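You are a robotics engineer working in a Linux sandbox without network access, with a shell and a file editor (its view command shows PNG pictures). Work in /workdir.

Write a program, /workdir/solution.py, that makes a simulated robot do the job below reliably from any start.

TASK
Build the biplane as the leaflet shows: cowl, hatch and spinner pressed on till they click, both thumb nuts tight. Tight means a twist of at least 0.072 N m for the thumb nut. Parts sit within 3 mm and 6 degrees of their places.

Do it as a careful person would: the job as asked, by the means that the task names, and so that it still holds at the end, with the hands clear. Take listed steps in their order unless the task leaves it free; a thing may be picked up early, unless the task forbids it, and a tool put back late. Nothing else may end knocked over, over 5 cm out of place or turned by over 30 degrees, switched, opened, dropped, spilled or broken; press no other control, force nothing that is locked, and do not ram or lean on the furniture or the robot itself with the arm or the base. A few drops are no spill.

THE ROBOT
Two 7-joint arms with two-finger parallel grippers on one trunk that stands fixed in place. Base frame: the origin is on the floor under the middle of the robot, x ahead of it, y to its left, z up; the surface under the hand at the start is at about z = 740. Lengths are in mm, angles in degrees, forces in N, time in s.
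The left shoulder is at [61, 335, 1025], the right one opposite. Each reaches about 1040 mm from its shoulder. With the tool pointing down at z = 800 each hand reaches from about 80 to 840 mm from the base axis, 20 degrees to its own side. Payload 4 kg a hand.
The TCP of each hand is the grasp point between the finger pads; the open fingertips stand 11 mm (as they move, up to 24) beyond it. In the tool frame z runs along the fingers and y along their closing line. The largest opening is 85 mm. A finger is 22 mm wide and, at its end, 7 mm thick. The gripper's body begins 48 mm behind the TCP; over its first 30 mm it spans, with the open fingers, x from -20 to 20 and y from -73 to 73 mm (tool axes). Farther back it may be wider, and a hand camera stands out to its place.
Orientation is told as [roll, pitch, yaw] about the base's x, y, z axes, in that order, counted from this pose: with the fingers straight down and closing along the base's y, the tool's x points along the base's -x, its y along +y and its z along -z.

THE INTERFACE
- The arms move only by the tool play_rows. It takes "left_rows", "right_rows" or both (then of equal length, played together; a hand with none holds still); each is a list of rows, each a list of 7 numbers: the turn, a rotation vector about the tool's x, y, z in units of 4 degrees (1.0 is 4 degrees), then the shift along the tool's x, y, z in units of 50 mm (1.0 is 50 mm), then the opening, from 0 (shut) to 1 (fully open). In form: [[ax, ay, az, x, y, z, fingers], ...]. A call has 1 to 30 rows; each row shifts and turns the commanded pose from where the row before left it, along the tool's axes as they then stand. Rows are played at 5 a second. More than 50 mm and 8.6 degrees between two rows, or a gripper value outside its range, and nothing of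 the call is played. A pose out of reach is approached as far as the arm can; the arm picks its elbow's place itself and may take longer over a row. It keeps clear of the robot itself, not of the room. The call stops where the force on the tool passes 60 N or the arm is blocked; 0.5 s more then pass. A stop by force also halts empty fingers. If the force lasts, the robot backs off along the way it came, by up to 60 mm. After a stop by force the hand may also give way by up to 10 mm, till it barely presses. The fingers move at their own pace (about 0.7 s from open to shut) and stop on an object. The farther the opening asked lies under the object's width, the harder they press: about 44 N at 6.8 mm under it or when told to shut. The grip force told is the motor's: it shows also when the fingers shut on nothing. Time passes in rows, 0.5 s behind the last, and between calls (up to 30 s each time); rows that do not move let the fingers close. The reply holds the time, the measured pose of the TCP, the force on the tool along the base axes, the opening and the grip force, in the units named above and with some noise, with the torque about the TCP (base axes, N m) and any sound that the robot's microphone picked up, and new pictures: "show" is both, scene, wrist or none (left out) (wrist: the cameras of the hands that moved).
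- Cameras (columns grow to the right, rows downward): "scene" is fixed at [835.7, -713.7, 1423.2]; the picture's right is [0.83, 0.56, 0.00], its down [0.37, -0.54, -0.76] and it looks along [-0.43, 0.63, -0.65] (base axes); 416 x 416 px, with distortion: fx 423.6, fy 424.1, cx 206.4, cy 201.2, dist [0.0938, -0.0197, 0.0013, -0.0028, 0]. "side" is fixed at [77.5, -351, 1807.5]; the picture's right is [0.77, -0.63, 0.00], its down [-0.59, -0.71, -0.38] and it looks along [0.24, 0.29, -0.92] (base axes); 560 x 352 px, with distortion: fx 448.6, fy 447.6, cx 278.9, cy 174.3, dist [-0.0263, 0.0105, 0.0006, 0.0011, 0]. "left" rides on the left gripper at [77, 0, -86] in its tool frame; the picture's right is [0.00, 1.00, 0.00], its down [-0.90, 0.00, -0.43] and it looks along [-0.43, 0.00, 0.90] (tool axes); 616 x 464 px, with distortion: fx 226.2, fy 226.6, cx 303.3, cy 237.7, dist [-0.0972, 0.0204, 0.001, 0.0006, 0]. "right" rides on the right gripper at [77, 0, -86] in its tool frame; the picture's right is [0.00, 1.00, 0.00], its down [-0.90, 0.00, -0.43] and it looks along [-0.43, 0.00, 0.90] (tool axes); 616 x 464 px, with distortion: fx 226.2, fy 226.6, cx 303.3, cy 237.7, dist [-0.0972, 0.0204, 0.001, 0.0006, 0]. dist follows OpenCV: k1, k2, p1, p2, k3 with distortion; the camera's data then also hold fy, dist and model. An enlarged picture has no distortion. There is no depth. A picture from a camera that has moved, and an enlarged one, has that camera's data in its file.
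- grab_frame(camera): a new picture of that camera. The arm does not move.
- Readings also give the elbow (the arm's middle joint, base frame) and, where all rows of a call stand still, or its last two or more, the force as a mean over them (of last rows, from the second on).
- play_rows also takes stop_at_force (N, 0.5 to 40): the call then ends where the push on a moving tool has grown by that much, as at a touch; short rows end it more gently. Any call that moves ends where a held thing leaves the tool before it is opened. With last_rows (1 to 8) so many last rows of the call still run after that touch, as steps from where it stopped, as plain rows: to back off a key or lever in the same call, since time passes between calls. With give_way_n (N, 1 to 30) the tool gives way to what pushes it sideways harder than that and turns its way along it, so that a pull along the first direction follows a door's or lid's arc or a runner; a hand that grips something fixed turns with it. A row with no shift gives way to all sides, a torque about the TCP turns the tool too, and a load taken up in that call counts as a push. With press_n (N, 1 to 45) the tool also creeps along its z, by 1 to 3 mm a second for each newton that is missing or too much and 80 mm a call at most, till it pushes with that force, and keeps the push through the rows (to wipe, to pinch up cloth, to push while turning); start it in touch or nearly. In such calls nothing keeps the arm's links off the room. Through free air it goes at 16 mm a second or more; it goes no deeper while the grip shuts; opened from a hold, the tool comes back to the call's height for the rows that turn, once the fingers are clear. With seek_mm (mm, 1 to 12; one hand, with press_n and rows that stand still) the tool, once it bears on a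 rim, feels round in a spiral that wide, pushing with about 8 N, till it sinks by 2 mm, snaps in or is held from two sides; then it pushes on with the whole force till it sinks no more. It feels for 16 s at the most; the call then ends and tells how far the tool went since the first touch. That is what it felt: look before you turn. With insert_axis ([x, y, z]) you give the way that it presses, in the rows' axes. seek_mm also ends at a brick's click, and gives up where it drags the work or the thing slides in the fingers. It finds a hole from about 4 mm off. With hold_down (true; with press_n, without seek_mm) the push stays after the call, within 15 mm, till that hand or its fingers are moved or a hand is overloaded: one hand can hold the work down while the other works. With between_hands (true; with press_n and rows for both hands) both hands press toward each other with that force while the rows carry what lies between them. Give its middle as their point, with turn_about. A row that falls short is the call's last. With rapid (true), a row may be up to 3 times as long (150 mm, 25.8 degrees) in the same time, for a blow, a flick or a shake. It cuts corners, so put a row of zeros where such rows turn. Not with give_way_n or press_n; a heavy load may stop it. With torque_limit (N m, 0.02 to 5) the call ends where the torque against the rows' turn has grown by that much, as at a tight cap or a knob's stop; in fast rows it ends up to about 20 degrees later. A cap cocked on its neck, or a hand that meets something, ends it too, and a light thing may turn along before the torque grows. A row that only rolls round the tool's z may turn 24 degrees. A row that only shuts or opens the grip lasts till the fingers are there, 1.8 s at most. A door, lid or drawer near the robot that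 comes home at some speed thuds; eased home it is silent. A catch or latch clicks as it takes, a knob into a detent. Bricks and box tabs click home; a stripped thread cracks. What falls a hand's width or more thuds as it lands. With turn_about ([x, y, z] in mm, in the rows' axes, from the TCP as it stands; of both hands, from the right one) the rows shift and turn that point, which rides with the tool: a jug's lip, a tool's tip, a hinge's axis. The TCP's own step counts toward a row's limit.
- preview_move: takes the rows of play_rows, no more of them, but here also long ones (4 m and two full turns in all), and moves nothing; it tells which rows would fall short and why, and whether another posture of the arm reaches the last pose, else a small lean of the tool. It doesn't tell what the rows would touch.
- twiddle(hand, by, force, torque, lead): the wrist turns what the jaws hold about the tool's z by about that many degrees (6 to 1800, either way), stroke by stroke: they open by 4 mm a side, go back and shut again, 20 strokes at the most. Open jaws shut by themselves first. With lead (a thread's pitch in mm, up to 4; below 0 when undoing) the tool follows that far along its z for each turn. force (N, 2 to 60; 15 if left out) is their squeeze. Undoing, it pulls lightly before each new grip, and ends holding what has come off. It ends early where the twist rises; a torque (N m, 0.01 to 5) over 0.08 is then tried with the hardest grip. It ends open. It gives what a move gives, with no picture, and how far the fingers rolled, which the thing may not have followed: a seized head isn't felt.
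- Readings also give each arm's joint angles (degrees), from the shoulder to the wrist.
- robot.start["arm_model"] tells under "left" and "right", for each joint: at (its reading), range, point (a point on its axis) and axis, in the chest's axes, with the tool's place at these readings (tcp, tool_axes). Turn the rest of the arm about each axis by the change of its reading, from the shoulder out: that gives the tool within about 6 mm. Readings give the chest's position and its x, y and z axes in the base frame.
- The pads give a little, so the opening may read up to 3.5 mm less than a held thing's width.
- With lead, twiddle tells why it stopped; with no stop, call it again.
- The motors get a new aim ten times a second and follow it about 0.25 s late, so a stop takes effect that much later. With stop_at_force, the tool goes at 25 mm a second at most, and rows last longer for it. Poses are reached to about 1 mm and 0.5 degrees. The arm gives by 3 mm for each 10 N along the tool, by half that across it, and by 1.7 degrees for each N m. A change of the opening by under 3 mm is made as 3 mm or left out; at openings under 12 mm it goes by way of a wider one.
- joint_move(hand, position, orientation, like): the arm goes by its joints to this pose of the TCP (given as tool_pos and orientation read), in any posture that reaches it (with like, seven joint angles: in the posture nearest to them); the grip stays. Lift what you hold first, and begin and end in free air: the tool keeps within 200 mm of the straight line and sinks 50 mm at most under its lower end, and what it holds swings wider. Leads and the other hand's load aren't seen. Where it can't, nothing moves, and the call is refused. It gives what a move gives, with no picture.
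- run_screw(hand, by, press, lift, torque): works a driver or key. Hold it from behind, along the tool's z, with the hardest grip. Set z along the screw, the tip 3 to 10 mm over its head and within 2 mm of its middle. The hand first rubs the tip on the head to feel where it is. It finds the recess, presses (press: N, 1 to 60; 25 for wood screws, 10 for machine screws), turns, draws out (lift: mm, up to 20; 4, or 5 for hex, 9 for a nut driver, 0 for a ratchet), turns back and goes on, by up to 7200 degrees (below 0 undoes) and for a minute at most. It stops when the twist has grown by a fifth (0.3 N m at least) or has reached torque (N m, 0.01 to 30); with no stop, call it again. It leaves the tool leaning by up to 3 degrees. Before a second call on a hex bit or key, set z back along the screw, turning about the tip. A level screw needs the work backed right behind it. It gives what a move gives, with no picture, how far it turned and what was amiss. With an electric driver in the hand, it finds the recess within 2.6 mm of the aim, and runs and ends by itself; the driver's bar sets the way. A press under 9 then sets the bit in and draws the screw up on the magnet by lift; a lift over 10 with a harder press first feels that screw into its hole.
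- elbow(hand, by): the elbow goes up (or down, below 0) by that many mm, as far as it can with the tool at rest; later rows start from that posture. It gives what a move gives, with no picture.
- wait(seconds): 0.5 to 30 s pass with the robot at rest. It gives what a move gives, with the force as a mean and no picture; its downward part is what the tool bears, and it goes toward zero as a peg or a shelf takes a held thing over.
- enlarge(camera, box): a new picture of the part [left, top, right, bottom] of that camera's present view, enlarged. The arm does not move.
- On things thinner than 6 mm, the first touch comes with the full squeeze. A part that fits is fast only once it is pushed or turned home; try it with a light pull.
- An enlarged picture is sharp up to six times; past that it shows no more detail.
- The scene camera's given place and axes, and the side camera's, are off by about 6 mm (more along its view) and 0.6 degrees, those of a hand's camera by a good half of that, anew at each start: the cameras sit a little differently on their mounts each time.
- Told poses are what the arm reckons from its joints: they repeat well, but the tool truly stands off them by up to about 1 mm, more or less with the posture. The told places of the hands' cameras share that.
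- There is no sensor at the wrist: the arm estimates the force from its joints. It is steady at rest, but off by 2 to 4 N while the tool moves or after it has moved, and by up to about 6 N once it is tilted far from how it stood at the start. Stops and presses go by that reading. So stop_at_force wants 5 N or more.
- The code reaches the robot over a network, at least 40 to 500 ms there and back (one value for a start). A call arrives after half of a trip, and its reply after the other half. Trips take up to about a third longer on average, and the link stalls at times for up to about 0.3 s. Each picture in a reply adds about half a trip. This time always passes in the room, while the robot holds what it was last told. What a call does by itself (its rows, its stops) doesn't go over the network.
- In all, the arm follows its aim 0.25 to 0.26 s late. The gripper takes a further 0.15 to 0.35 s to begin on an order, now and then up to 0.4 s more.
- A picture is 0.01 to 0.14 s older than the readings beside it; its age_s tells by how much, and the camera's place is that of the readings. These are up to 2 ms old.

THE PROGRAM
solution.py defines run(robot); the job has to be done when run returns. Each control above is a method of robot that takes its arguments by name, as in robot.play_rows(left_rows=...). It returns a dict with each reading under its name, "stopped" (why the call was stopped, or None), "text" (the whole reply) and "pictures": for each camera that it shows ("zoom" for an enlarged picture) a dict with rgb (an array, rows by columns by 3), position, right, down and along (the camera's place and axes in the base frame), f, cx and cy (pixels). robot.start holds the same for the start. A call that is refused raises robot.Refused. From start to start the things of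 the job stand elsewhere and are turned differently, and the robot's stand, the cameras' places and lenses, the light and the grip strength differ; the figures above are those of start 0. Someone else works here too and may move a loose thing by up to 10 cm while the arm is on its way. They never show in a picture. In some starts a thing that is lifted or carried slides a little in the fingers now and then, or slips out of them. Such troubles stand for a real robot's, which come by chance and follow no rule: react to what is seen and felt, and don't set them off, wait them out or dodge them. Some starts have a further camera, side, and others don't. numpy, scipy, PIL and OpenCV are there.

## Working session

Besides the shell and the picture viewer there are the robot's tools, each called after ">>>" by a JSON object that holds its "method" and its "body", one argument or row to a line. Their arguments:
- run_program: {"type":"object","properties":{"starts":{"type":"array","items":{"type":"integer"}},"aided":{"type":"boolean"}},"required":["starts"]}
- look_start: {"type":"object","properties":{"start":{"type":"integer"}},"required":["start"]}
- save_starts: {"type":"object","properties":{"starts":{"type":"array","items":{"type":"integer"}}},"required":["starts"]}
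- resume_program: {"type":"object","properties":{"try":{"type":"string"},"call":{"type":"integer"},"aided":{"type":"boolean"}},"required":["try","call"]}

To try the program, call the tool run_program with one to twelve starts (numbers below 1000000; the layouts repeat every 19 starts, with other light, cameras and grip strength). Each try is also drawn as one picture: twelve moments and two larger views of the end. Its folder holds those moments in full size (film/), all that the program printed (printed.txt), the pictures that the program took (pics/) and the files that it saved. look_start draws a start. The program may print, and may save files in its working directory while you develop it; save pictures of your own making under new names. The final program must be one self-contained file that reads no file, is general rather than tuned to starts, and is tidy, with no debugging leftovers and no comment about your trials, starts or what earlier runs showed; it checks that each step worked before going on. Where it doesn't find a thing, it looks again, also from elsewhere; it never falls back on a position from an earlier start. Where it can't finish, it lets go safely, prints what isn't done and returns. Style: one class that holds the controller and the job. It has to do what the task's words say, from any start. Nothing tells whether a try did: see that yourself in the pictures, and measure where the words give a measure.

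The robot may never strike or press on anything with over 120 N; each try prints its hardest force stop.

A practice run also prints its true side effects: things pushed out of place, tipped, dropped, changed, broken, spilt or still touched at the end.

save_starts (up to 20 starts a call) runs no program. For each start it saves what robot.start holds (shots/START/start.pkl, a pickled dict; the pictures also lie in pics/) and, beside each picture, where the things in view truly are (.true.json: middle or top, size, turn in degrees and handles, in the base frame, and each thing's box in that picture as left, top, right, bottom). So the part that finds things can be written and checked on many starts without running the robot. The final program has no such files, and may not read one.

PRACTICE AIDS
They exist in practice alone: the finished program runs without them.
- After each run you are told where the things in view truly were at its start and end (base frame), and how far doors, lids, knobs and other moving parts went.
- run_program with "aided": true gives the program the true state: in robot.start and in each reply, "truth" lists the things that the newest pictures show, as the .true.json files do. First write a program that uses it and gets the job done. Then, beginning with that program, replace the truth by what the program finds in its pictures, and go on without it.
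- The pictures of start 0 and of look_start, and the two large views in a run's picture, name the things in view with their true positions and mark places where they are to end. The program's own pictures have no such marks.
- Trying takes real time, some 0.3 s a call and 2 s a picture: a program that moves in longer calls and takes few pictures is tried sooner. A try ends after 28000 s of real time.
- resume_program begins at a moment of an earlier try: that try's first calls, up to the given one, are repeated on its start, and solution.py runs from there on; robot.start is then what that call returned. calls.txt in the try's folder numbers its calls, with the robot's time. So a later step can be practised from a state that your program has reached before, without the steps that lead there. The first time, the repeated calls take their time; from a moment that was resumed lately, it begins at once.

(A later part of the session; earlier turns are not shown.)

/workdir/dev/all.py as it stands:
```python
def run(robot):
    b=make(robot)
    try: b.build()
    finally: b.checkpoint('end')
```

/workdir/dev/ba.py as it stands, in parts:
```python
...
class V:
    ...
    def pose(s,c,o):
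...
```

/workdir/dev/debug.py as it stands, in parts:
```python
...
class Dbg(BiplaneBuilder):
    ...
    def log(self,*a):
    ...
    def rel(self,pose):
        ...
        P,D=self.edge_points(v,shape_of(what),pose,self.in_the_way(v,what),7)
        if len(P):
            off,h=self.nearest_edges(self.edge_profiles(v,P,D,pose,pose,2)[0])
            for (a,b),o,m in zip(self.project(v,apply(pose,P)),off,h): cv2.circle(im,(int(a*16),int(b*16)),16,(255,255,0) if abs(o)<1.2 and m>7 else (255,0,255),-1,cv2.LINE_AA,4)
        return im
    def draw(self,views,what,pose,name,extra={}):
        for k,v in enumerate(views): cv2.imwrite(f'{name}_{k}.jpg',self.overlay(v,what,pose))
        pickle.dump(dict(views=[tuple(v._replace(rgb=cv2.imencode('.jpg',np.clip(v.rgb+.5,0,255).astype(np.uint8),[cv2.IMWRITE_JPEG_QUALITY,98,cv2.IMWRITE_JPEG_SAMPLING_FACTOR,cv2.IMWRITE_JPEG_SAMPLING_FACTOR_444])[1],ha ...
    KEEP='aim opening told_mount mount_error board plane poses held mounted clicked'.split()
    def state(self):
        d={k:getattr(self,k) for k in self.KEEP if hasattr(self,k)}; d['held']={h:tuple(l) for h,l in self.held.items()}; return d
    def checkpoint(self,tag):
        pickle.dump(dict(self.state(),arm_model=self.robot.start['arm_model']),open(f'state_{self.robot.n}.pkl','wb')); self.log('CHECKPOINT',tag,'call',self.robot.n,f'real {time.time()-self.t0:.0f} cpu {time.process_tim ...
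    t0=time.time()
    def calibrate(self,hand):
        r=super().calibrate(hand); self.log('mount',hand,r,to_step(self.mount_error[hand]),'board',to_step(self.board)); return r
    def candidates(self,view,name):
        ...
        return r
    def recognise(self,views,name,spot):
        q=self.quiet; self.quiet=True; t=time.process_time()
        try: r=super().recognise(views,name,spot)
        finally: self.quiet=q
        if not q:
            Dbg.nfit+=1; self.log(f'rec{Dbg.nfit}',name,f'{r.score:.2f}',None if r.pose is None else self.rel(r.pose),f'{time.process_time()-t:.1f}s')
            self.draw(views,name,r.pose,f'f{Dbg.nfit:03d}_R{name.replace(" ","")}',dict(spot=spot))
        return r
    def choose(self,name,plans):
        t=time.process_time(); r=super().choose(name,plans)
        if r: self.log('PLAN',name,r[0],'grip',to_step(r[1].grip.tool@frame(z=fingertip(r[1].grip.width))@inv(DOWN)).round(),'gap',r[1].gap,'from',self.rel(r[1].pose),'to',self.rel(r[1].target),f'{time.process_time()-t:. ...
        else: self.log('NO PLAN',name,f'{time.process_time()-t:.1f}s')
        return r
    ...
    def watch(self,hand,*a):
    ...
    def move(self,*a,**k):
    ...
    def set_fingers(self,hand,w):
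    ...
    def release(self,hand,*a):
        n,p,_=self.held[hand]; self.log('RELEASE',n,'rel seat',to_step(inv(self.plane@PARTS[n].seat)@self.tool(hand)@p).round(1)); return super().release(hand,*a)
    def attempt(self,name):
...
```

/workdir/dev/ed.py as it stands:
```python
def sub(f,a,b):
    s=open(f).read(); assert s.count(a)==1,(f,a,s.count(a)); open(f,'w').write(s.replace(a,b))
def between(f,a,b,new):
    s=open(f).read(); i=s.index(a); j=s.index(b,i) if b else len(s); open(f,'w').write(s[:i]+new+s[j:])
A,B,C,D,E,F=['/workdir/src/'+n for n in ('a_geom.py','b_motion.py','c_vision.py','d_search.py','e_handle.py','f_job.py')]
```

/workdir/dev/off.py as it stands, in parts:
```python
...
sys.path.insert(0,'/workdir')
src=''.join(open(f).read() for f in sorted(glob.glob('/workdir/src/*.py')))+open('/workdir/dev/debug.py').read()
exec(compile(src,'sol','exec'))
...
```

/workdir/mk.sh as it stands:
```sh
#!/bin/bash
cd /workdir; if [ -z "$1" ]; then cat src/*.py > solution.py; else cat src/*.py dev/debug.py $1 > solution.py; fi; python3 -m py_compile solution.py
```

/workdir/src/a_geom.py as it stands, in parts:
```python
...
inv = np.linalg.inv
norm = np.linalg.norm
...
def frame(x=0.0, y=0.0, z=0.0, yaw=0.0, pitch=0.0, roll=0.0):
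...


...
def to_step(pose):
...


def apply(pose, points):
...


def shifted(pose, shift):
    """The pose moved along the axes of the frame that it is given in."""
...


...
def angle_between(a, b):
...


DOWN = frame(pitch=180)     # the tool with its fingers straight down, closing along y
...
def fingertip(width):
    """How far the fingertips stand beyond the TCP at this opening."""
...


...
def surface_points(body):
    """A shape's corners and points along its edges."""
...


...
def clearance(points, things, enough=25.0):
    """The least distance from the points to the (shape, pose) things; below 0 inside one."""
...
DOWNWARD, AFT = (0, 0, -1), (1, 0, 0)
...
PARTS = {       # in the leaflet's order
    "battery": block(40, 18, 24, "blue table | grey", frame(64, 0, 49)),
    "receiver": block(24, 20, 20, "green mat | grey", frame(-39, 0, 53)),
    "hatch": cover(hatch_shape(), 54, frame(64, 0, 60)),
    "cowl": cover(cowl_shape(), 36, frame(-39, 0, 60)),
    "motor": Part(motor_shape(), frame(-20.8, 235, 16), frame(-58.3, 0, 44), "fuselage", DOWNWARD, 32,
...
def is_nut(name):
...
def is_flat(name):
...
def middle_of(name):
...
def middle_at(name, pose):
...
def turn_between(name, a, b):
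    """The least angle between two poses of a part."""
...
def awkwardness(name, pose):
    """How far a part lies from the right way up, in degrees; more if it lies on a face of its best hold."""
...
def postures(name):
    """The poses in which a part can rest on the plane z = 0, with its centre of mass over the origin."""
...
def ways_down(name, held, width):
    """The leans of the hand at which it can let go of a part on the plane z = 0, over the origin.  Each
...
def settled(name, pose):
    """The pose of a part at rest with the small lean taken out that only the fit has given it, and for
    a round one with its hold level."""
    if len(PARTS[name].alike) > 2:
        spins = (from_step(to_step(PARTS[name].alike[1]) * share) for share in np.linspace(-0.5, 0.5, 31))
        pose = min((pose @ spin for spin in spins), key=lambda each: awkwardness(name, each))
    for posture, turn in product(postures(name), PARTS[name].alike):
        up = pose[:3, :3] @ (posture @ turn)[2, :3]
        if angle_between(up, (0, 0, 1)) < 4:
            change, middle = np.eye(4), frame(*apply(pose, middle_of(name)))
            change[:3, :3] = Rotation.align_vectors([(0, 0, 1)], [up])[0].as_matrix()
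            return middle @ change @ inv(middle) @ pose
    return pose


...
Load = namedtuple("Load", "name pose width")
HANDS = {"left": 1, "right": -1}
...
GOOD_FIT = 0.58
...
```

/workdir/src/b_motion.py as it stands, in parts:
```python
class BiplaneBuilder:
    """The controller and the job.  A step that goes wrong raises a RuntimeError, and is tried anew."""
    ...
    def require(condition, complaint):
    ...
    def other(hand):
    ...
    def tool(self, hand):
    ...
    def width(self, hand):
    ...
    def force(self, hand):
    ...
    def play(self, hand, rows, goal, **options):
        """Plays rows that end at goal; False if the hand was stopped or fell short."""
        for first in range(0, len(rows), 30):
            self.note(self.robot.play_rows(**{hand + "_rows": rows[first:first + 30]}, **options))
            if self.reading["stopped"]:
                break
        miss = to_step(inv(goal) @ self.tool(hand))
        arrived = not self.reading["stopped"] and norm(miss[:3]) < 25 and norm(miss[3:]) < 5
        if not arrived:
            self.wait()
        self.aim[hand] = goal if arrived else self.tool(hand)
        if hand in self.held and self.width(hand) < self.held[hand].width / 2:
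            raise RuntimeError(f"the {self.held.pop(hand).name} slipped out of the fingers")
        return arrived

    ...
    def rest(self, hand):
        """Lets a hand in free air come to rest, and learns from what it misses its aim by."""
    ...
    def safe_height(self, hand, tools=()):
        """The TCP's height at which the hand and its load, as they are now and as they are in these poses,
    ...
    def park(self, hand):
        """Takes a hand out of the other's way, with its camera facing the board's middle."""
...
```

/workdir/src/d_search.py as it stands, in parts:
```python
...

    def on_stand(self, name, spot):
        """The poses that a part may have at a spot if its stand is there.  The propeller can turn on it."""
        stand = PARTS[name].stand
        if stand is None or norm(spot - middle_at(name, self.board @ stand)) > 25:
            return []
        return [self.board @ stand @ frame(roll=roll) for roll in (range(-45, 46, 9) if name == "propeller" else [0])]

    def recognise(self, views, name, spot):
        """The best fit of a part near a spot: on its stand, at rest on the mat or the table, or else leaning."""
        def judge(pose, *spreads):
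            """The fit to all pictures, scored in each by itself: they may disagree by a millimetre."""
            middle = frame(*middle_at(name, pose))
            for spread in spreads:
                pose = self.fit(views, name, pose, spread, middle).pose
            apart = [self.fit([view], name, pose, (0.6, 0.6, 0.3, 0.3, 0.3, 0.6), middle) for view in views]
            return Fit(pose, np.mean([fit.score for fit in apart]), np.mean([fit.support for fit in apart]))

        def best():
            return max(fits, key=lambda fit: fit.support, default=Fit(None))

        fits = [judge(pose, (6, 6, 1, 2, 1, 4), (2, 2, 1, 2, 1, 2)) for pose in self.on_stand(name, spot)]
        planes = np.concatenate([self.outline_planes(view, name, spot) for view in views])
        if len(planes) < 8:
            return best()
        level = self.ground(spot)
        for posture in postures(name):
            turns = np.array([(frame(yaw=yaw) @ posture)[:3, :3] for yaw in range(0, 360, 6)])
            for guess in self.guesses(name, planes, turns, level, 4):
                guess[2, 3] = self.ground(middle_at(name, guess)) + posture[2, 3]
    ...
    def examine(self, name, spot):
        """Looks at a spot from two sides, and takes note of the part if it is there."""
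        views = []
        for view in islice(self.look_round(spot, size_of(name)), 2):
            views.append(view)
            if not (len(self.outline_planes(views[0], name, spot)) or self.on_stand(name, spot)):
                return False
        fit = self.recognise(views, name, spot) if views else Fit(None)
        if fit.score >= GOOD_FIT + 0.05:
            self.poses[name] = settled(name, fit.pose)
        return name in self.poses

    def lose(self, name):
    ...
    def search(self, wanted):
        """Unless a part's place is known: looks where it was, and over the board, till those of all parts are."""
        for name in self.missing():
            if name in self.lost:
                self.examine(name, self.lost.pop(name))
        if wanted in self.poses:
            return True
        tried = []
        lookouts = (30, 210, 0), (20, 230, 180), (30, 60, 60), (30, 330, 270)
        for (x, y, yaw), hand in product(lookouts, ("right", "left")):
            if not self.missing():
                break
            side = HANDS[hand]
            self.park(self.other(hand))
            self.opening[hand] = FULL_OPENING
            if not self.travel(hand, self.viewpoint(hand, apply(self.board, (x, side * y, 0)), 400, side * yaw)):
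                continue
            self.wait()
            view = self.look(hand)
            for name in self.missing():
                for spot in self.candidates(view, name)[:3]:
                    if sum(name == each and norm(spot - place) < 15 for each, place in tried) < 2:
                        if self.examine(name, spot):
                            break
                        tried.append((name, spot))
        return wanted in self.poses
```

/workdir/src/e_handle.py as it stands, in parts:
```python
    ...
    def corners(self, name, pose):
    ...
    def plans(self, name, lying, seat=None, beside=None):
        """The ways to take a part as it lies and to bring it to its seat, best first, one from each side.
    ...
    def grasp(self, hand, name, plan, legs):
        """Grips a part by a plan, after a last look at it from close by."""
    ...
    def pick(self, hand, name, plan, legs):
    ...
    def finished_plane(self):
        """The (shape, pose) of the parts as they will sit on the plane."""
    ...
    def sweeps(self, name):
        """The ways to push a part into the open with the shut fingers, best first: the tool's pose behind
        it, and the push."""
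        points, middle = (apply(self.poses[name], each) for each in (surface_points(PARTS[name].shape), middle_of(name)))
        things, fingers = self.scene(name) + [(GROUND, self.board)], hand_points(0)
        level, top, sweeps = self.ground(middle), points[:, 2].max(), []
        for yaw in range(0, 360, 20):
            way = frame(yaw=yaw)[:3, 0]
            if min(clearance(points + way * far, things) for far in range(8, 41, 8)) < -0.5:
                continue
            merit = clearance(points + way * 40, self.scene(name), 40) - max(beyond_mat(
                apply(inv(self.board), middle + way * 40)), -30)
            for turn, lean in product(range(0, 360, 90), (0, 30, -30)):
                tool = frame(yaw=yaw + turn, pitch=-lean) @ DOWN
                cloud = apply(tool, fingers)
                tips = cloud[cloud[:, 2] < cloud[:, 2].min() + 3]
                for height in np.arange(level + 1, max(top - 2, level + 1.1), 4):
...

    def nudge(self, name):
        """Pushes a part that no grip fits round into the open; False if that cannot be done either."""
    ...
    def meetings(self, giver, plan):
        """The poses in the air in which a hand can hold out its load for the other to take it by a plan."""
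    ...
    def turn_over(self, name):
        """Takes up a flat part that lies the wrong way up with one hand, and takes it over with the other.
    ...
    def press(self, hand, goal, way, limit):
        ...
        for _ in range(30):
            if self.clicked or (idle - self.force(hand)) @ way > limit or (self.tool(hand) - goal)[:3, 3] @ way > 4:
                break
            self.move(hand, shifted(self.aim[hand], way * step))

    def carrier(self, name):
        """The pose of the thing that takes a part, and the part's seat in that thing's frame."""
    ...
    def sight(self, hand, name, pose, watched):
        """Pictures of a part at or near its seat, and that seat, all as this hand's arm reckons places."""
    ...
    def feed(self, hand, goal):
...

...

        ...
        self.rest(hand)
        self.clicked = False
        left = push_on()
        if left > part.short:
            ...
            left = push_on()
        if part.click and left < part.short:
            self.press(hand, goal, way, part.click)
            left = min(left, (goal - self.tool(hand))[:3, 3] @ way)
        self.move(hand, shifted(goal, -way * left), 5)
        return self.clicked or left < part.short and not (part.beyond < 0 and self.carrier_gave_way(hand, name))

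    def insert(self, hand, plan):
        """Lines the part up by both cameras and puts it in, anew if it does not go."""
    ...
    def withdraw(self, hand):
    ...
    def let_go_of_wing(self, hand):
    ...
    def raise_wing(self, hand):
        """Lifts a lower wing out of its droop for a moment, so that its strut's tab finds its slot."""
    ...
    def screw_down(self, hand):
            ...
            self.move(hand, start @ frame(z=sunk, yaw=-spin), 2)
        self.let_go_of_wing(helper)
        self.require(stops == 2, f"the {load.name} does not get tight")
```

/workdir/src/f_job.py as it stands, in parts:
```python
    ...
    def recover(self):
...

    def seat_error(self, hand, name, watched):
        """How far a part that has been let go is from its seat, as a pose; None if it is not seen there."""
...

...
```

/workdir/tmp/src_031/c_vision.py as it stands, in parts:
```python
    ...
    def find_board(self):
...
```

```bash
cd /workdir; cat > /tmp/ed4.py <<'E'
exec(open('dev/ed.py').read())
sub(A,'frame(*apply(pose, middle_of(name)))','frame(*middle_at(name, pose))')
sub(E,'''        points, middle = (apply(self.poses[name], each) for each in (surface_points(PARTS[name].shape), middle_of(name)))
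''','''        points, middle = apply(self.poses[name], surface_points(PARTS[name].shape)), middle_at(name, self.poses[name])
''')
sub(B,'''            raise RuntimeError(f"the {self.held.pop(hand).name} slipped out of the fingers")''','''            name, held, _ = self.held.pop(hand)
            self.lost[name] = middle_at(name, self.tool(hand) @ held)
            raise RuntimeError(f"the {name} slipped out of the fingers")''')
between(D,'    def on_stand(self','    def recognise','''    def homes(self, name):
        """The poses of a part on its stand, where the propeller can turn, and on the plane."""
        part = PARTS[name]
        rolls = () if part.stand is None else range(-45, 46, 9) if name == "propeller" else (0,)
        return [self.board @ part.stand @ frame(roll=roll) for roll in rolls] + [self.plane @ part.seat]

    def homes_at(self, name, spot):
        return [pose for pose in self.homes(name) if norm(spot - middle_at(name, pose)) < 25]

''')
sub(D,'for pose in self.on_stand(name, spot)]','for pose in self.homes_at(name, spot)]')
sub(D,'or self.on_stand(name, spot))','or self.homes_at(name, spot))')
sub(D,'''part near a spot: on its stand, at rest on the mat or the table, or else leaning."""''','''part near a spot: in one of its homes, at rest on the mat or the table, or leaning."""''')
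sub(D,'''                        tried.append((name, spot))
        return wanted in self.poses''','''                        tried.append((name, spot))
        spots = {tuple(middle_at(wanted, pose).round()) for pose in self.homes(wanted)}
        return wanted in self.poses or any(self.examine(wanted, np.array(spot)) for spot in spots)''')
between(F,'    def seat_error(self',None,'''    def seen_at_seat(self, hand, name, watched):
        """Looks for a part that has been let go at its seat, and takes note of its pose there."""
        self.rest(hand)
        views, seat = self.sight(hand, name, self.poses[name], watched)
        seat = min((seat @ turn for turn in PARTS[name].alike), key=lambda pose: norm(pose - self.poses[name]))
        for spread in ((1.5, 1.5, 1.5, 2, 2, 2), (4, 4, 4, 6, 6, 6)):
            fit = self.fit(views, name, seat, spread, frame(*middle_at(name, seat)))
            if fit.score >= GOOD_FIT:
                self.poses[name] = fit.pose
                return True
        return False

    def seen_from_side(self, name, hands=HANDS):
        for hand in hands:
            self.park(self.other(hand))
            if self.watch(hand, name, self.poses[name]) and self.seen_at_seat(hand, name, False):
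                return True
        return False

    def is_on(self, name, pose):
        """Whether a part with this pose sits in its place, or needs only to be pressed or screwed down."""
        part, (stood, offset) = PARTS[name], self.carrier(name)
        shift = middle_at(name, inv(stood @ offset) @ pose) - middle_of(name)
        loose = (part.click or is_nut(name)) and not self.fast
        shift -= np.array(part.way) * np.clip(shift @ part.way, 2 - part.short if loose else 0, 0)
        return norm(shift) < 3 and turn_between(name, stood @ offset, pose) < (9 if loose else 5)

    def settle_upper_wing(self):
        """Makes sure that both struts' tabs are in the upper wing's slots."""
        for tries in range(4, -1, -1):
            error = inv(self.plane @ PARTS["upper wing"].seat) @ self.poses["upper wing"]
            gap, hand = max((apply(error, (0, 108 * side, 0))[2], each) for each, side in HANDS.items())
            if gap < 2.8:
                break
            self.require(tries and gap < 9, "a strut is not in its slot in the upper wing")
            self.raise_wing(hand)
            self.require(self.seen_from_side("upper wing", (hand, self.other(hand))), "the upper wing is not seen")

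    def check_seat(self, name, hand=None, watched=False):
        """Makes sure that a part sits in its place.  What has clicked or got tight is there, even unseen."""
        if not (hand and self.seen_at_seat(hand, name, watched) or self.seen_from_side(name) or self.fast):
            self.lose(name)
            raise RuntimeError(f"the {name} is not to be seen on the plane")
        if name == "upper wing":
            self.settle_upper_wing()
        self.require(self.fast or self.is_on(name, self.poses[name]), f"the {name} does not sit in its place")

    def take_up(self, name):
        """Gets a part into a hand so that it can be mounted, and gives that hand and its plan.  If it lies
        badly for that, it may only be laid better; then there are none."""
        lying = self.poses[name]
        choice = self.choose(name, self.plans(name, lying, self.plane @ PARTS[name].seat))
        if choice:
            self.pick(choice[0], name, *choice[1:])
            return choice[:2]
        taken = self.turn_over(name) if is_flat(name) and awkwardness(name, lying) > 45 else None
        if not (taken or self.shift(name) or self.nudge(name)):
            self.lose(name)
            raise RuntimeError(f"no hand can get at the {name}")
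        return taken

    def clear_nuts(self):
        """Takes a nut from where the wings would cover it; False if there is none to take."""
        return any(self.shift(nut) for nut in list(filter(is_nut, self.poses))
                   if clearance([self.poses[nut][:3, 3] + (0, 0, 116)], self.finished_plane(), 65) < 65)

    def attempt(self, name):
        """One go at a part, from wherever an earlier one has left it."""
        hand, watched = None, False
        if "wing" in name and self.clear_nuts():
            return
        if not self.is_on(name, self.poses[name]):
            taken = self.take_up(name)
            if not taken:
                return
            hand, watched = taken[0], self.insert(*taken)
        elif is_nut(name) and not self.fast:
            choice = self.choose(name, self.plans(name, self.poses[name], self.plane @ PARTS[name].seat))
            self.require(choice, f"no hand can get at the {name}")
            hand = choice[0]
            self.grasp(hand, name, *choice[1:])
        if hand:
            (self.screw_down if is_nut(name) else self.release)(hand)
            self.withdraw(hand)
        self.check_seat(name, hand, watched and not is_nut(name))
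        if PARTS[name].click and not self.fast:
            self.press_home(name)
            self.check_seat(name)
            self.require(self.fast, f"the {name} has not clicked")
        self.mounted.append(name)

    def clear_hands(self):
        """Lets go of what a hand still holds, and takes both hands away from the work."""
        for hand in sorted(HANDS, key=lambda each: each in self.held):
            load = self.held.get(hand)
            if load and not self.is_on(load.name, self.tool(hand) @ load.pose):
                self.lay_down(hand)
            elif load:
                self.release(hand)
                self.withdraw(hand)
            elif self.tool(hand)[2, 3] < self.safe_height(hand):
                self.set_fingers(hand, max(self.opening[hand], self.width(hand) + 6))
                self.withdraw(hand)
            self.park(hand)

    def mount(self, name):
        self.fast = troubled = False
        for _ in range(14):
            try:
                if troubled:
                    self.recover()
                troubled = False
                if not (self.search(name) or self.search(name)):
                    print(f"The {name} is not to be found.")
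                    return False
                self.attempt(name)
            except (RuntimeError, self.robot.Refused) as trouble:
                print(f"{name}: {trouble}")
                troubled = True
            if name in self.mounted:
                return True
        return False

    def finish(self):
        for _ in range(3):
            try:
                return self.clear_hands()
            except (RuntimeError, self.robot.Refused) as trouble:
                print(f"clearing the hands: {trouble}")

    def build(self):
        if self.find_board() and all(self.calibrate(hand) for hand in HANDS):
            for name in PARTS:
                if not self.mount(name):
                    break
            self.finish()
        else:
            print("The board is not to be made out.")
        left = [name for name in PARTS if name not in self.mounted]
        print("Not done: " + ", ".join(left) if left else "The biplane is built.")


def run(robot):
    BiplaneBuilder(robot).build()
''')
sub(B,'''        self.clicked = False
''','''        self.clicked = False    # whether a click has been heard since it was last listened for
        self.fast = False       # whether the part in work has clicked on or got tight
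''')
sub(E,'''            if self.clicked or (idle - self.force(hand)) @ way > limit or (self.tool(hand) - goal)[:3, 3] @ way > 4:
                break
            self.move(hand, shifted(self.aim[hand], way * step))
''','''            if self.clicked or (idle - self.force(hand)) @ way > limit or (self.tool(hand) - goal)[:3, 3] @ way > 4:
                break
            self.move(hand, shifted(self.aim[hand], way * step))
        self.fast = self.clicked
''')
sub(E,'''        if part.click and left < part.short:
            self.press''','''        if part.click and (left < part.short or self.clicked):
            self.press''')
sub(E,'return self.clicked or left','return self.fast or left')
sub(E,'''        self.let_go_of_wing(helper)
        self.require(stops == 2, f''','''        self.fast = stops == 2
        self.let_go_of_wing(helper)
        self.require(self.fast, f''')
G='dev/debug.py'
sub(G,"held mounted clicked'","held mounted clicked lost fast'")
sub(G,'''    def choose(self,name,plans):
        t=time.process_time(); r=super().choose(name,plans)''','''    def nudge(self,name):
        self.log('NUDGE',name); self.nopath=True; r=super().nudge(name); self.nopath=False; self.log('nudged',r); return r
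    def press_home(self,name):
        self.log('PRESS HOME',name); return super().press_home(name)
    def hand_over(self,giver,plan):
        self.log('HAND OVER',giver,to_step(plan.grip.tool@frame(z=fingertip(plan.grip.width))@inv(DOWN)).round()); super().hand_over(giver,plan); self.log('handed over')
    def way_out(self,hand):
        r=super().way_out(hand)
        if r.any(): self.log('way out',r.round())
        return r
    def lay_down(self,hand):
        n=self.held[hand].name; self.log('LAY DOWN',n); self.laying=True
        try: super().lay_down(hand)
        finally: self.laying=False
    laying=False
    def choose(self,name,plans,*a):
        t=time.process_time(); r=super().choose(name,plans,*a)''')
sub(G,"'to',self.rel(r[1].target),","'lean',round(angle_between((r[1].pose@r[1].grip.tool)[:3,2],DOWNWARD)),'to',None if r[1].target is None else self.rel(r[1].target),")
sub(G,"""self.log('RELEASE',n,'rel seat',to_step(inv(self.plane@PARTS[n].seat)@self.tool(hand)@p).round(1))""","""self.log('RELEASE',n,*(('at',self.rel(self.tool(hand)@p),'awk',round(awkwardness(n,self.tool(hand)@p))) if self.laying else ('rel seat',to_step(inv(self.plane@PARTS[n].seat)@self.tool(hand)@p).round(1))))""")
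sub(G,"""None if r.pose is None else self.rel(r.pose),f'{time""","""*([] if r.pose is None else [self.rel(r.pose),'awk',round(awkwardness(name,r.pose))]),f'{time""")
E
python3 /tmp/ed4.py; ./mk.sh dev/all.py; cat > dev/t6.py <<'E'
exec(open('/workdir/dev/off.py').read())
b,d=load('runs/031_start113/f089_Rtailplane.pkl'); b.lost={}; b.fast=False
def g(p): return to_step(p.grip.tool@frame(z=fingertip(p.grip.width))@inv(DOWN)).round().tolist(),p.gap
def T(): 
    global t; r=time.process_time()-t; t=time.process_time(); return f'{r:.1f}s'
t=time.process_time()
def ho(n,lying):
    b.poses[n]=lying
    print(n,'direct',[g(p) for p in islice(b.plans(n,lying,b.plane@PARTS[n].seat),2)],T())
    for plan in islice(b.plans(n,None,b.plane@PARTS[n].seat),2):
        ps=list(islice(b.plans(n,lying,beside=plan.grip),3)); print('  taker',g(plan),[g(p) for p in ps],T())
        if ps:
            b.held={'right':Load(n,inv(ps[0].grip.tool),ps[0].grip.width)}
            for m in islice(b.meetings('right',plan),1): print('   meet',[(m@x.tool)[:3,2].round(2).tolist()+(m@x.tool)[:3,3].round().tolist() for x in (ps[0].grip,plan.grip)])
            b.held={}
    del b.poses[n]
ho('tailplane',d['pose'])
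spot=b.board@frame(-60,-200,0,30)
for n in ('fin','left strut','left wing','upper wing'):
    ho(n,spot@max(postures(n),key=lambda p:awkwardness(n,p)))
def sh(n,lying):
    b.poses[n]=lying
    cost=lambda plan: min(c for c,_ in ways_down(n,inv(plan.grip.tool),plan.grip.width))+plan.grip.cost/2-plan.gap
    dr=next(b.plans(n,lying,b.plane@PARTS[n].seat),None)
    ps=sorted(b.plans(n,lying),key=cost)
    if not ps: print(n,'none'); return
    p=ps[0]; c,pose=min(ways_down(n,inv(p.grip.tool),p.grip.width),key=lambda w:w[0])
    print(n,'awk',round(awkwardness(n,lying)),'direct',dr and g(dr),len(ps),g(p),'lean',round(angle_between((p.pose@p.grip.tool)[:3,2],DOWNWARD)),'cost',round(c),'-> awk',round(awkwardness(n,pose)),'drop',b.corners(n,pose)[:,2].min().round(1),T()); del b.poses[n]
for n in ('left nut','spinner','motor','propeller','cowl','hatch','battery'):
    for p in postures(n): sh(n,settled(n,spot@p))
E
python3 dev/t6.py
```

```text
tailplane direct [] 0.3s
  taker ([15.0, 0.0, 1.0, 0.0, 0.0, 90.0], 16) [([15.0, -25.0, 4.0, -127.0, 127.0, 0.0], 16), ([15.0, -25.0, 4.0, 127.0, 127.0, -0.0], 16), ([15.0, -25.0, 2.0, 119.0, -119.0, 16.0], 16)] 1.3s
  taker ([15.0, 0.0, 1.0, -0.0, -0.0, -90.0], 16) [([15.0, -25.0, 4.0, -127.0, 127.0, 0.0], 16), ([15.0, -25.0, 4.0, 127.0, 127.0, -0.0], 16), ([15.0, -25.0, 2.0, 119.0, -119.0, 16.0], 16)] 1.5s
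fin direct [] 0.5s
  taker ([5.0, 0.0, 18.0, 0.0, 0.0, 0.0], 16) [([-0.0, -2.0, -12.0, -69.0, 69.0, 69.0], 16), ([-0.0, -2.0, -12.0, -69.0, -69.0, -69.0], 16)] 0.1s
   meet [[0.0, 0.71, -0.71, 443.0, -222.0, 898.0], [0.0, -0.71, -0.71, 438.0, -168.0, 921.0]]
  taker ([3.0, 0.0, 18.0, 0.0, 15.0, 0.0], 16) [([-0.0, -2.0, -12.0, -69.0, 69.0, 69.0], 16), ([-0.0, -2.0, -12.0, -69.0, -69.0, -69.0], 16)] 0.1s
   meet [[0.01, 0.71, -0.71, 435.0, -222.0, 898.0], [0.01, -0.71, -0.71, 440.0, -168.0, 921.0]]
left strut direct [([-0.0, -1.0, 29.0, 47.0, -47.0, 81.0], 16), ([-0.0, -1.0, 29.0, 47.0, 47.0, -81.0], 16)] 1.7s
  taker ([0.0, 0.0, 42.0, 0.0, 0.0, 0.0], 16) [([0.0, 2.0, 29.0, 69.0, 69.0, -69.0], 16), ([0.0, 2.0, 29.0, 69.0, -69.0, 69.0], 16), ([0.0, 0.0, 34.0, 80.0, -80.0, 62.0], 16)] 0.5s
   meet [[-0.0, 0.71, -0.71, 440.0, -208.0, 927.0], [0.0, -0.71, -0.71, 440.0, -166.0, 938.0]]
  taker ([-3.0, 0.0, 42.0, 0.0, 15.0, 0.0], 16) [([0.0, 2.0, 29.0, 69.0, 69.0, -69.0], 16), ([0.0, 2.0, 29.0, 69.0, -69.0, 69.0], 16), ([0.0, 1.0, 29.0, 80.0, -80.0, 62.0], 16)] 0.6s
   meet [[-0.01, 0.71, -0.71, 443.0, -208.0, 928.0], [-0.01, -0.71, -0.71, 436.0, -166.0, 938.0]]
left wing direct [] 0.6s
  taker ([5.0, 68.0, -4.0, 0.0, 0.0, -90.0], 16) [([5.0, 100.0, 6.0, 127.0, 127.0, -0.0], 16), ([5.0, 100.0, 6.0, -127.0, 127.0, 0.0], 16), ([5.0, 101.0, 4.0, 119.0, 119.0, -16.0], 16)] 2.1s
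   meet [[0.0, 1.0, 0.0, 397.0, -202.0, 948.0], [-0.0, -1.0, -0.0, 429.0, -174.0, 948.0]]
  taker ([5.0, 66.0, -4.0, -12.0, -12.0, -89.0], 16) [([5.0, 100.0, 6.0, -127.0, 127.0, 0.0], 16), ([5.0, 100.0, 6.0, 127.0, 127.0, -0.0], 16), ([5.0, 99.0, 4.0, -119.0, -119.0, -16.0], 16)] 1.7s
   meet [[-0.0, 0.99, -0.13, 440.0, -196.0, 993.0], [-0.0, -0.99, -0.13, 440.0, -172.0, 961.0]]
upper wing direct [] 0.6s
  taker ([5.0, 0.0, -4.0, 0.0, 0.0, 90.0], 16) [] 5.4s
  taker ([5.0, -2.0, -4.0, -12.0, 12.0, 89.0], 16) [] 5.6s
left nut awk 180 direct None 87 ([8.0, 0.0, 1.0, -0.0, -120.0, -0.0], 16) lean 60 cost 99 -> awk 105 drop -0.0 4.4s
left nut awk 0 direct ([0.0, 0.0, 4.0, 0.0, 0.0, 0.0], 16) 89 ([0.0, 0.0, 4.0, 0.0, 0.0, 0.0], 16) lean 0 cost 0 -> awk 0 drop 0.0 3.1s
left nut awk 90 direct None 14 ([2.0, 0.0, 7.0, 0.0, -60.0, 0.0], 16) lean 30 cost 12 -> awk 15 drop 0.0 3.1s
spinner awk 90 direct None 8 ([-9.0, 0.0, -5.0, 0.0, -30.0, 0.0], 16) lean 60 cost 9 -> awk 15 drop 0.0 0.7s
spinner awk 0 direct None 13 ([-12.0, 0.0, 6.0, 0.0, 180.0, 0.0], 16) lean 0 cost 0 -> awk 0 drop -0.0 3.0s
motor awk 90 direct None 31 ([-18.0, 0.0, -5.0, 0.0, -30.0, 0.0], 16) lean 60 cost 21 -> awk 15 drop 0.6 1.1s
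motor awk 149 direct None 11 ([-13.0, 1.0, -0.0, -42.0, -101.0, 101.0], 16) lean 56 cost 95 -> awk 90 drop -0.0 0.1s
motor awk 14 direct None 8 ([-23.0, 0.0, 6.0, 178.0, -0.0, 23.0], 16) lean 1 cost 15 -> awk 15 drop 0.0 0.6s
propeller awk 90 direct ([-10.0, 0.0, 9.0, -174.0, 0.0, 47.0], 16) 14 ([-10.0, 0.0, 9.0, -174.0, 0.0, 47.0], 16) lean 60 cost 17 -> awk 15 drop 2.7 1.8s
propeller awk 90 direct None 14 ([2.0, -0.0, -9.0, 47.0, -0.0, 174.0], 16) lean 60 cost 17 -> awk 15 drop 2.7 1.5s
propeller awk 0 direct ([-4.0, -0.0, 5.0, -180.0, 0.0, 0.0], 16) 14 ([-4.0, 0.0, 5.0, 0.0, 180.0, 0.0], 16) lean 0 cost 0 -> awk 0 drop 0.0 0.9s
cowl awk 0 direct ([0.0, 0.0, 2.0, 0.0, 0.0, 0.0], 16) 30 ([0.0, 0.0, 2.0, 0.0, 0.0, 0.0], 16) lean 0 cost 0 -> awk 0 drop 0.0 2.4s
cowl awk 180 direct None 30 ([-3.0, 0.0, 7.0, 156.0, -0.0, 90.0], 16) lean 60 cost 93 -> awk 90 drop 0.0 1.9s
cowl awk 90 direct None 15 ([2.0, 0.0, 3.0, 0.0, -45.0, 0.0], 16) lean 45 cost 11 -> awk 15 drop 0.0 1.2s
cowl awk 150 direct None 16 ([0.0, 3.0, 4.0, 24.0, -24.0, 88.0], 16) lean 60 cost 8 -> awk 0 drop 1.8 1.2s
hatch awk 0 direct ([0.0, 0.0, 2.0, 0.0, 0.0, 0.0], 16) 30 ([0.0, 0.0, 2.0, 0.0, 0.0, 0.0], 16) lean 0 cost 0 -> awk 0 drop 0.0 2.5s
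hatch awk 180 direct None 29 ([1.0, 0.0, 6.0, -0.0, -135.0, -0.0], 16) lean 49 cost 94 -> awk 90 drop 0.0 0.6s
hatch awk 150 direct None 16 ([0.0, 3.0, 4.0, 24.0, -24.0, 88.0], 16) lean 60 cost 8 -> awk 0 drop 1.8 1.2s
hatch awk 90 direct ([2.0, 0.0, 8.0, 0.0, 30.0, 0.0], 16) 15 ([-2.0, 0.0, 3.0, 47.0, -0.0, 174.0], 16) lean 60 cost 9 -> awk 15 drop 0.0 0.6s
battery awk 151 direct None 30 ([0.0, 2.0, 5.0, -24.0, -24.0, -88.0], 16) lean 61 cost 4 -> awk 0 drop 0.3 5.1s
battery awk 180 direct None 30 ([-3.0, 0.0, 14.0, 156.0, -0.0, 90.0], 16) lean 60 cost 94 -> awk 90 drop 0.0 1.9s
battery awk 0 direct ([0.0, 0.0, 15.0, 0.0, 0.0, 0.0], 16) 30 ([0.0, 0.0, 3.0, 0.0, 0.0, 0.0], 16) lean 0 cost 0 -> awk 0 drop 0.0 1.7s
battery awk 87 direct ([0.0, 0.0, 17.0, 0.0, 0.0, 0.0], 10) 34 ([0.0, 0.0, 17.0, 0.0, 0.0, 0.0], 10) lean 45 cost 0 -> awk 0 drop 0.0 6.0s
battery awk 91 direct ([-6.0, 0.0, 21.0, 47.0, -0.0, 174.0], 16) 31 ([-5.0, 0.0, 4.0, 47.0, -0.0, 174.0], 16) lean 61 cost 7 -> awk 0 drop 1.3 3.1s
```

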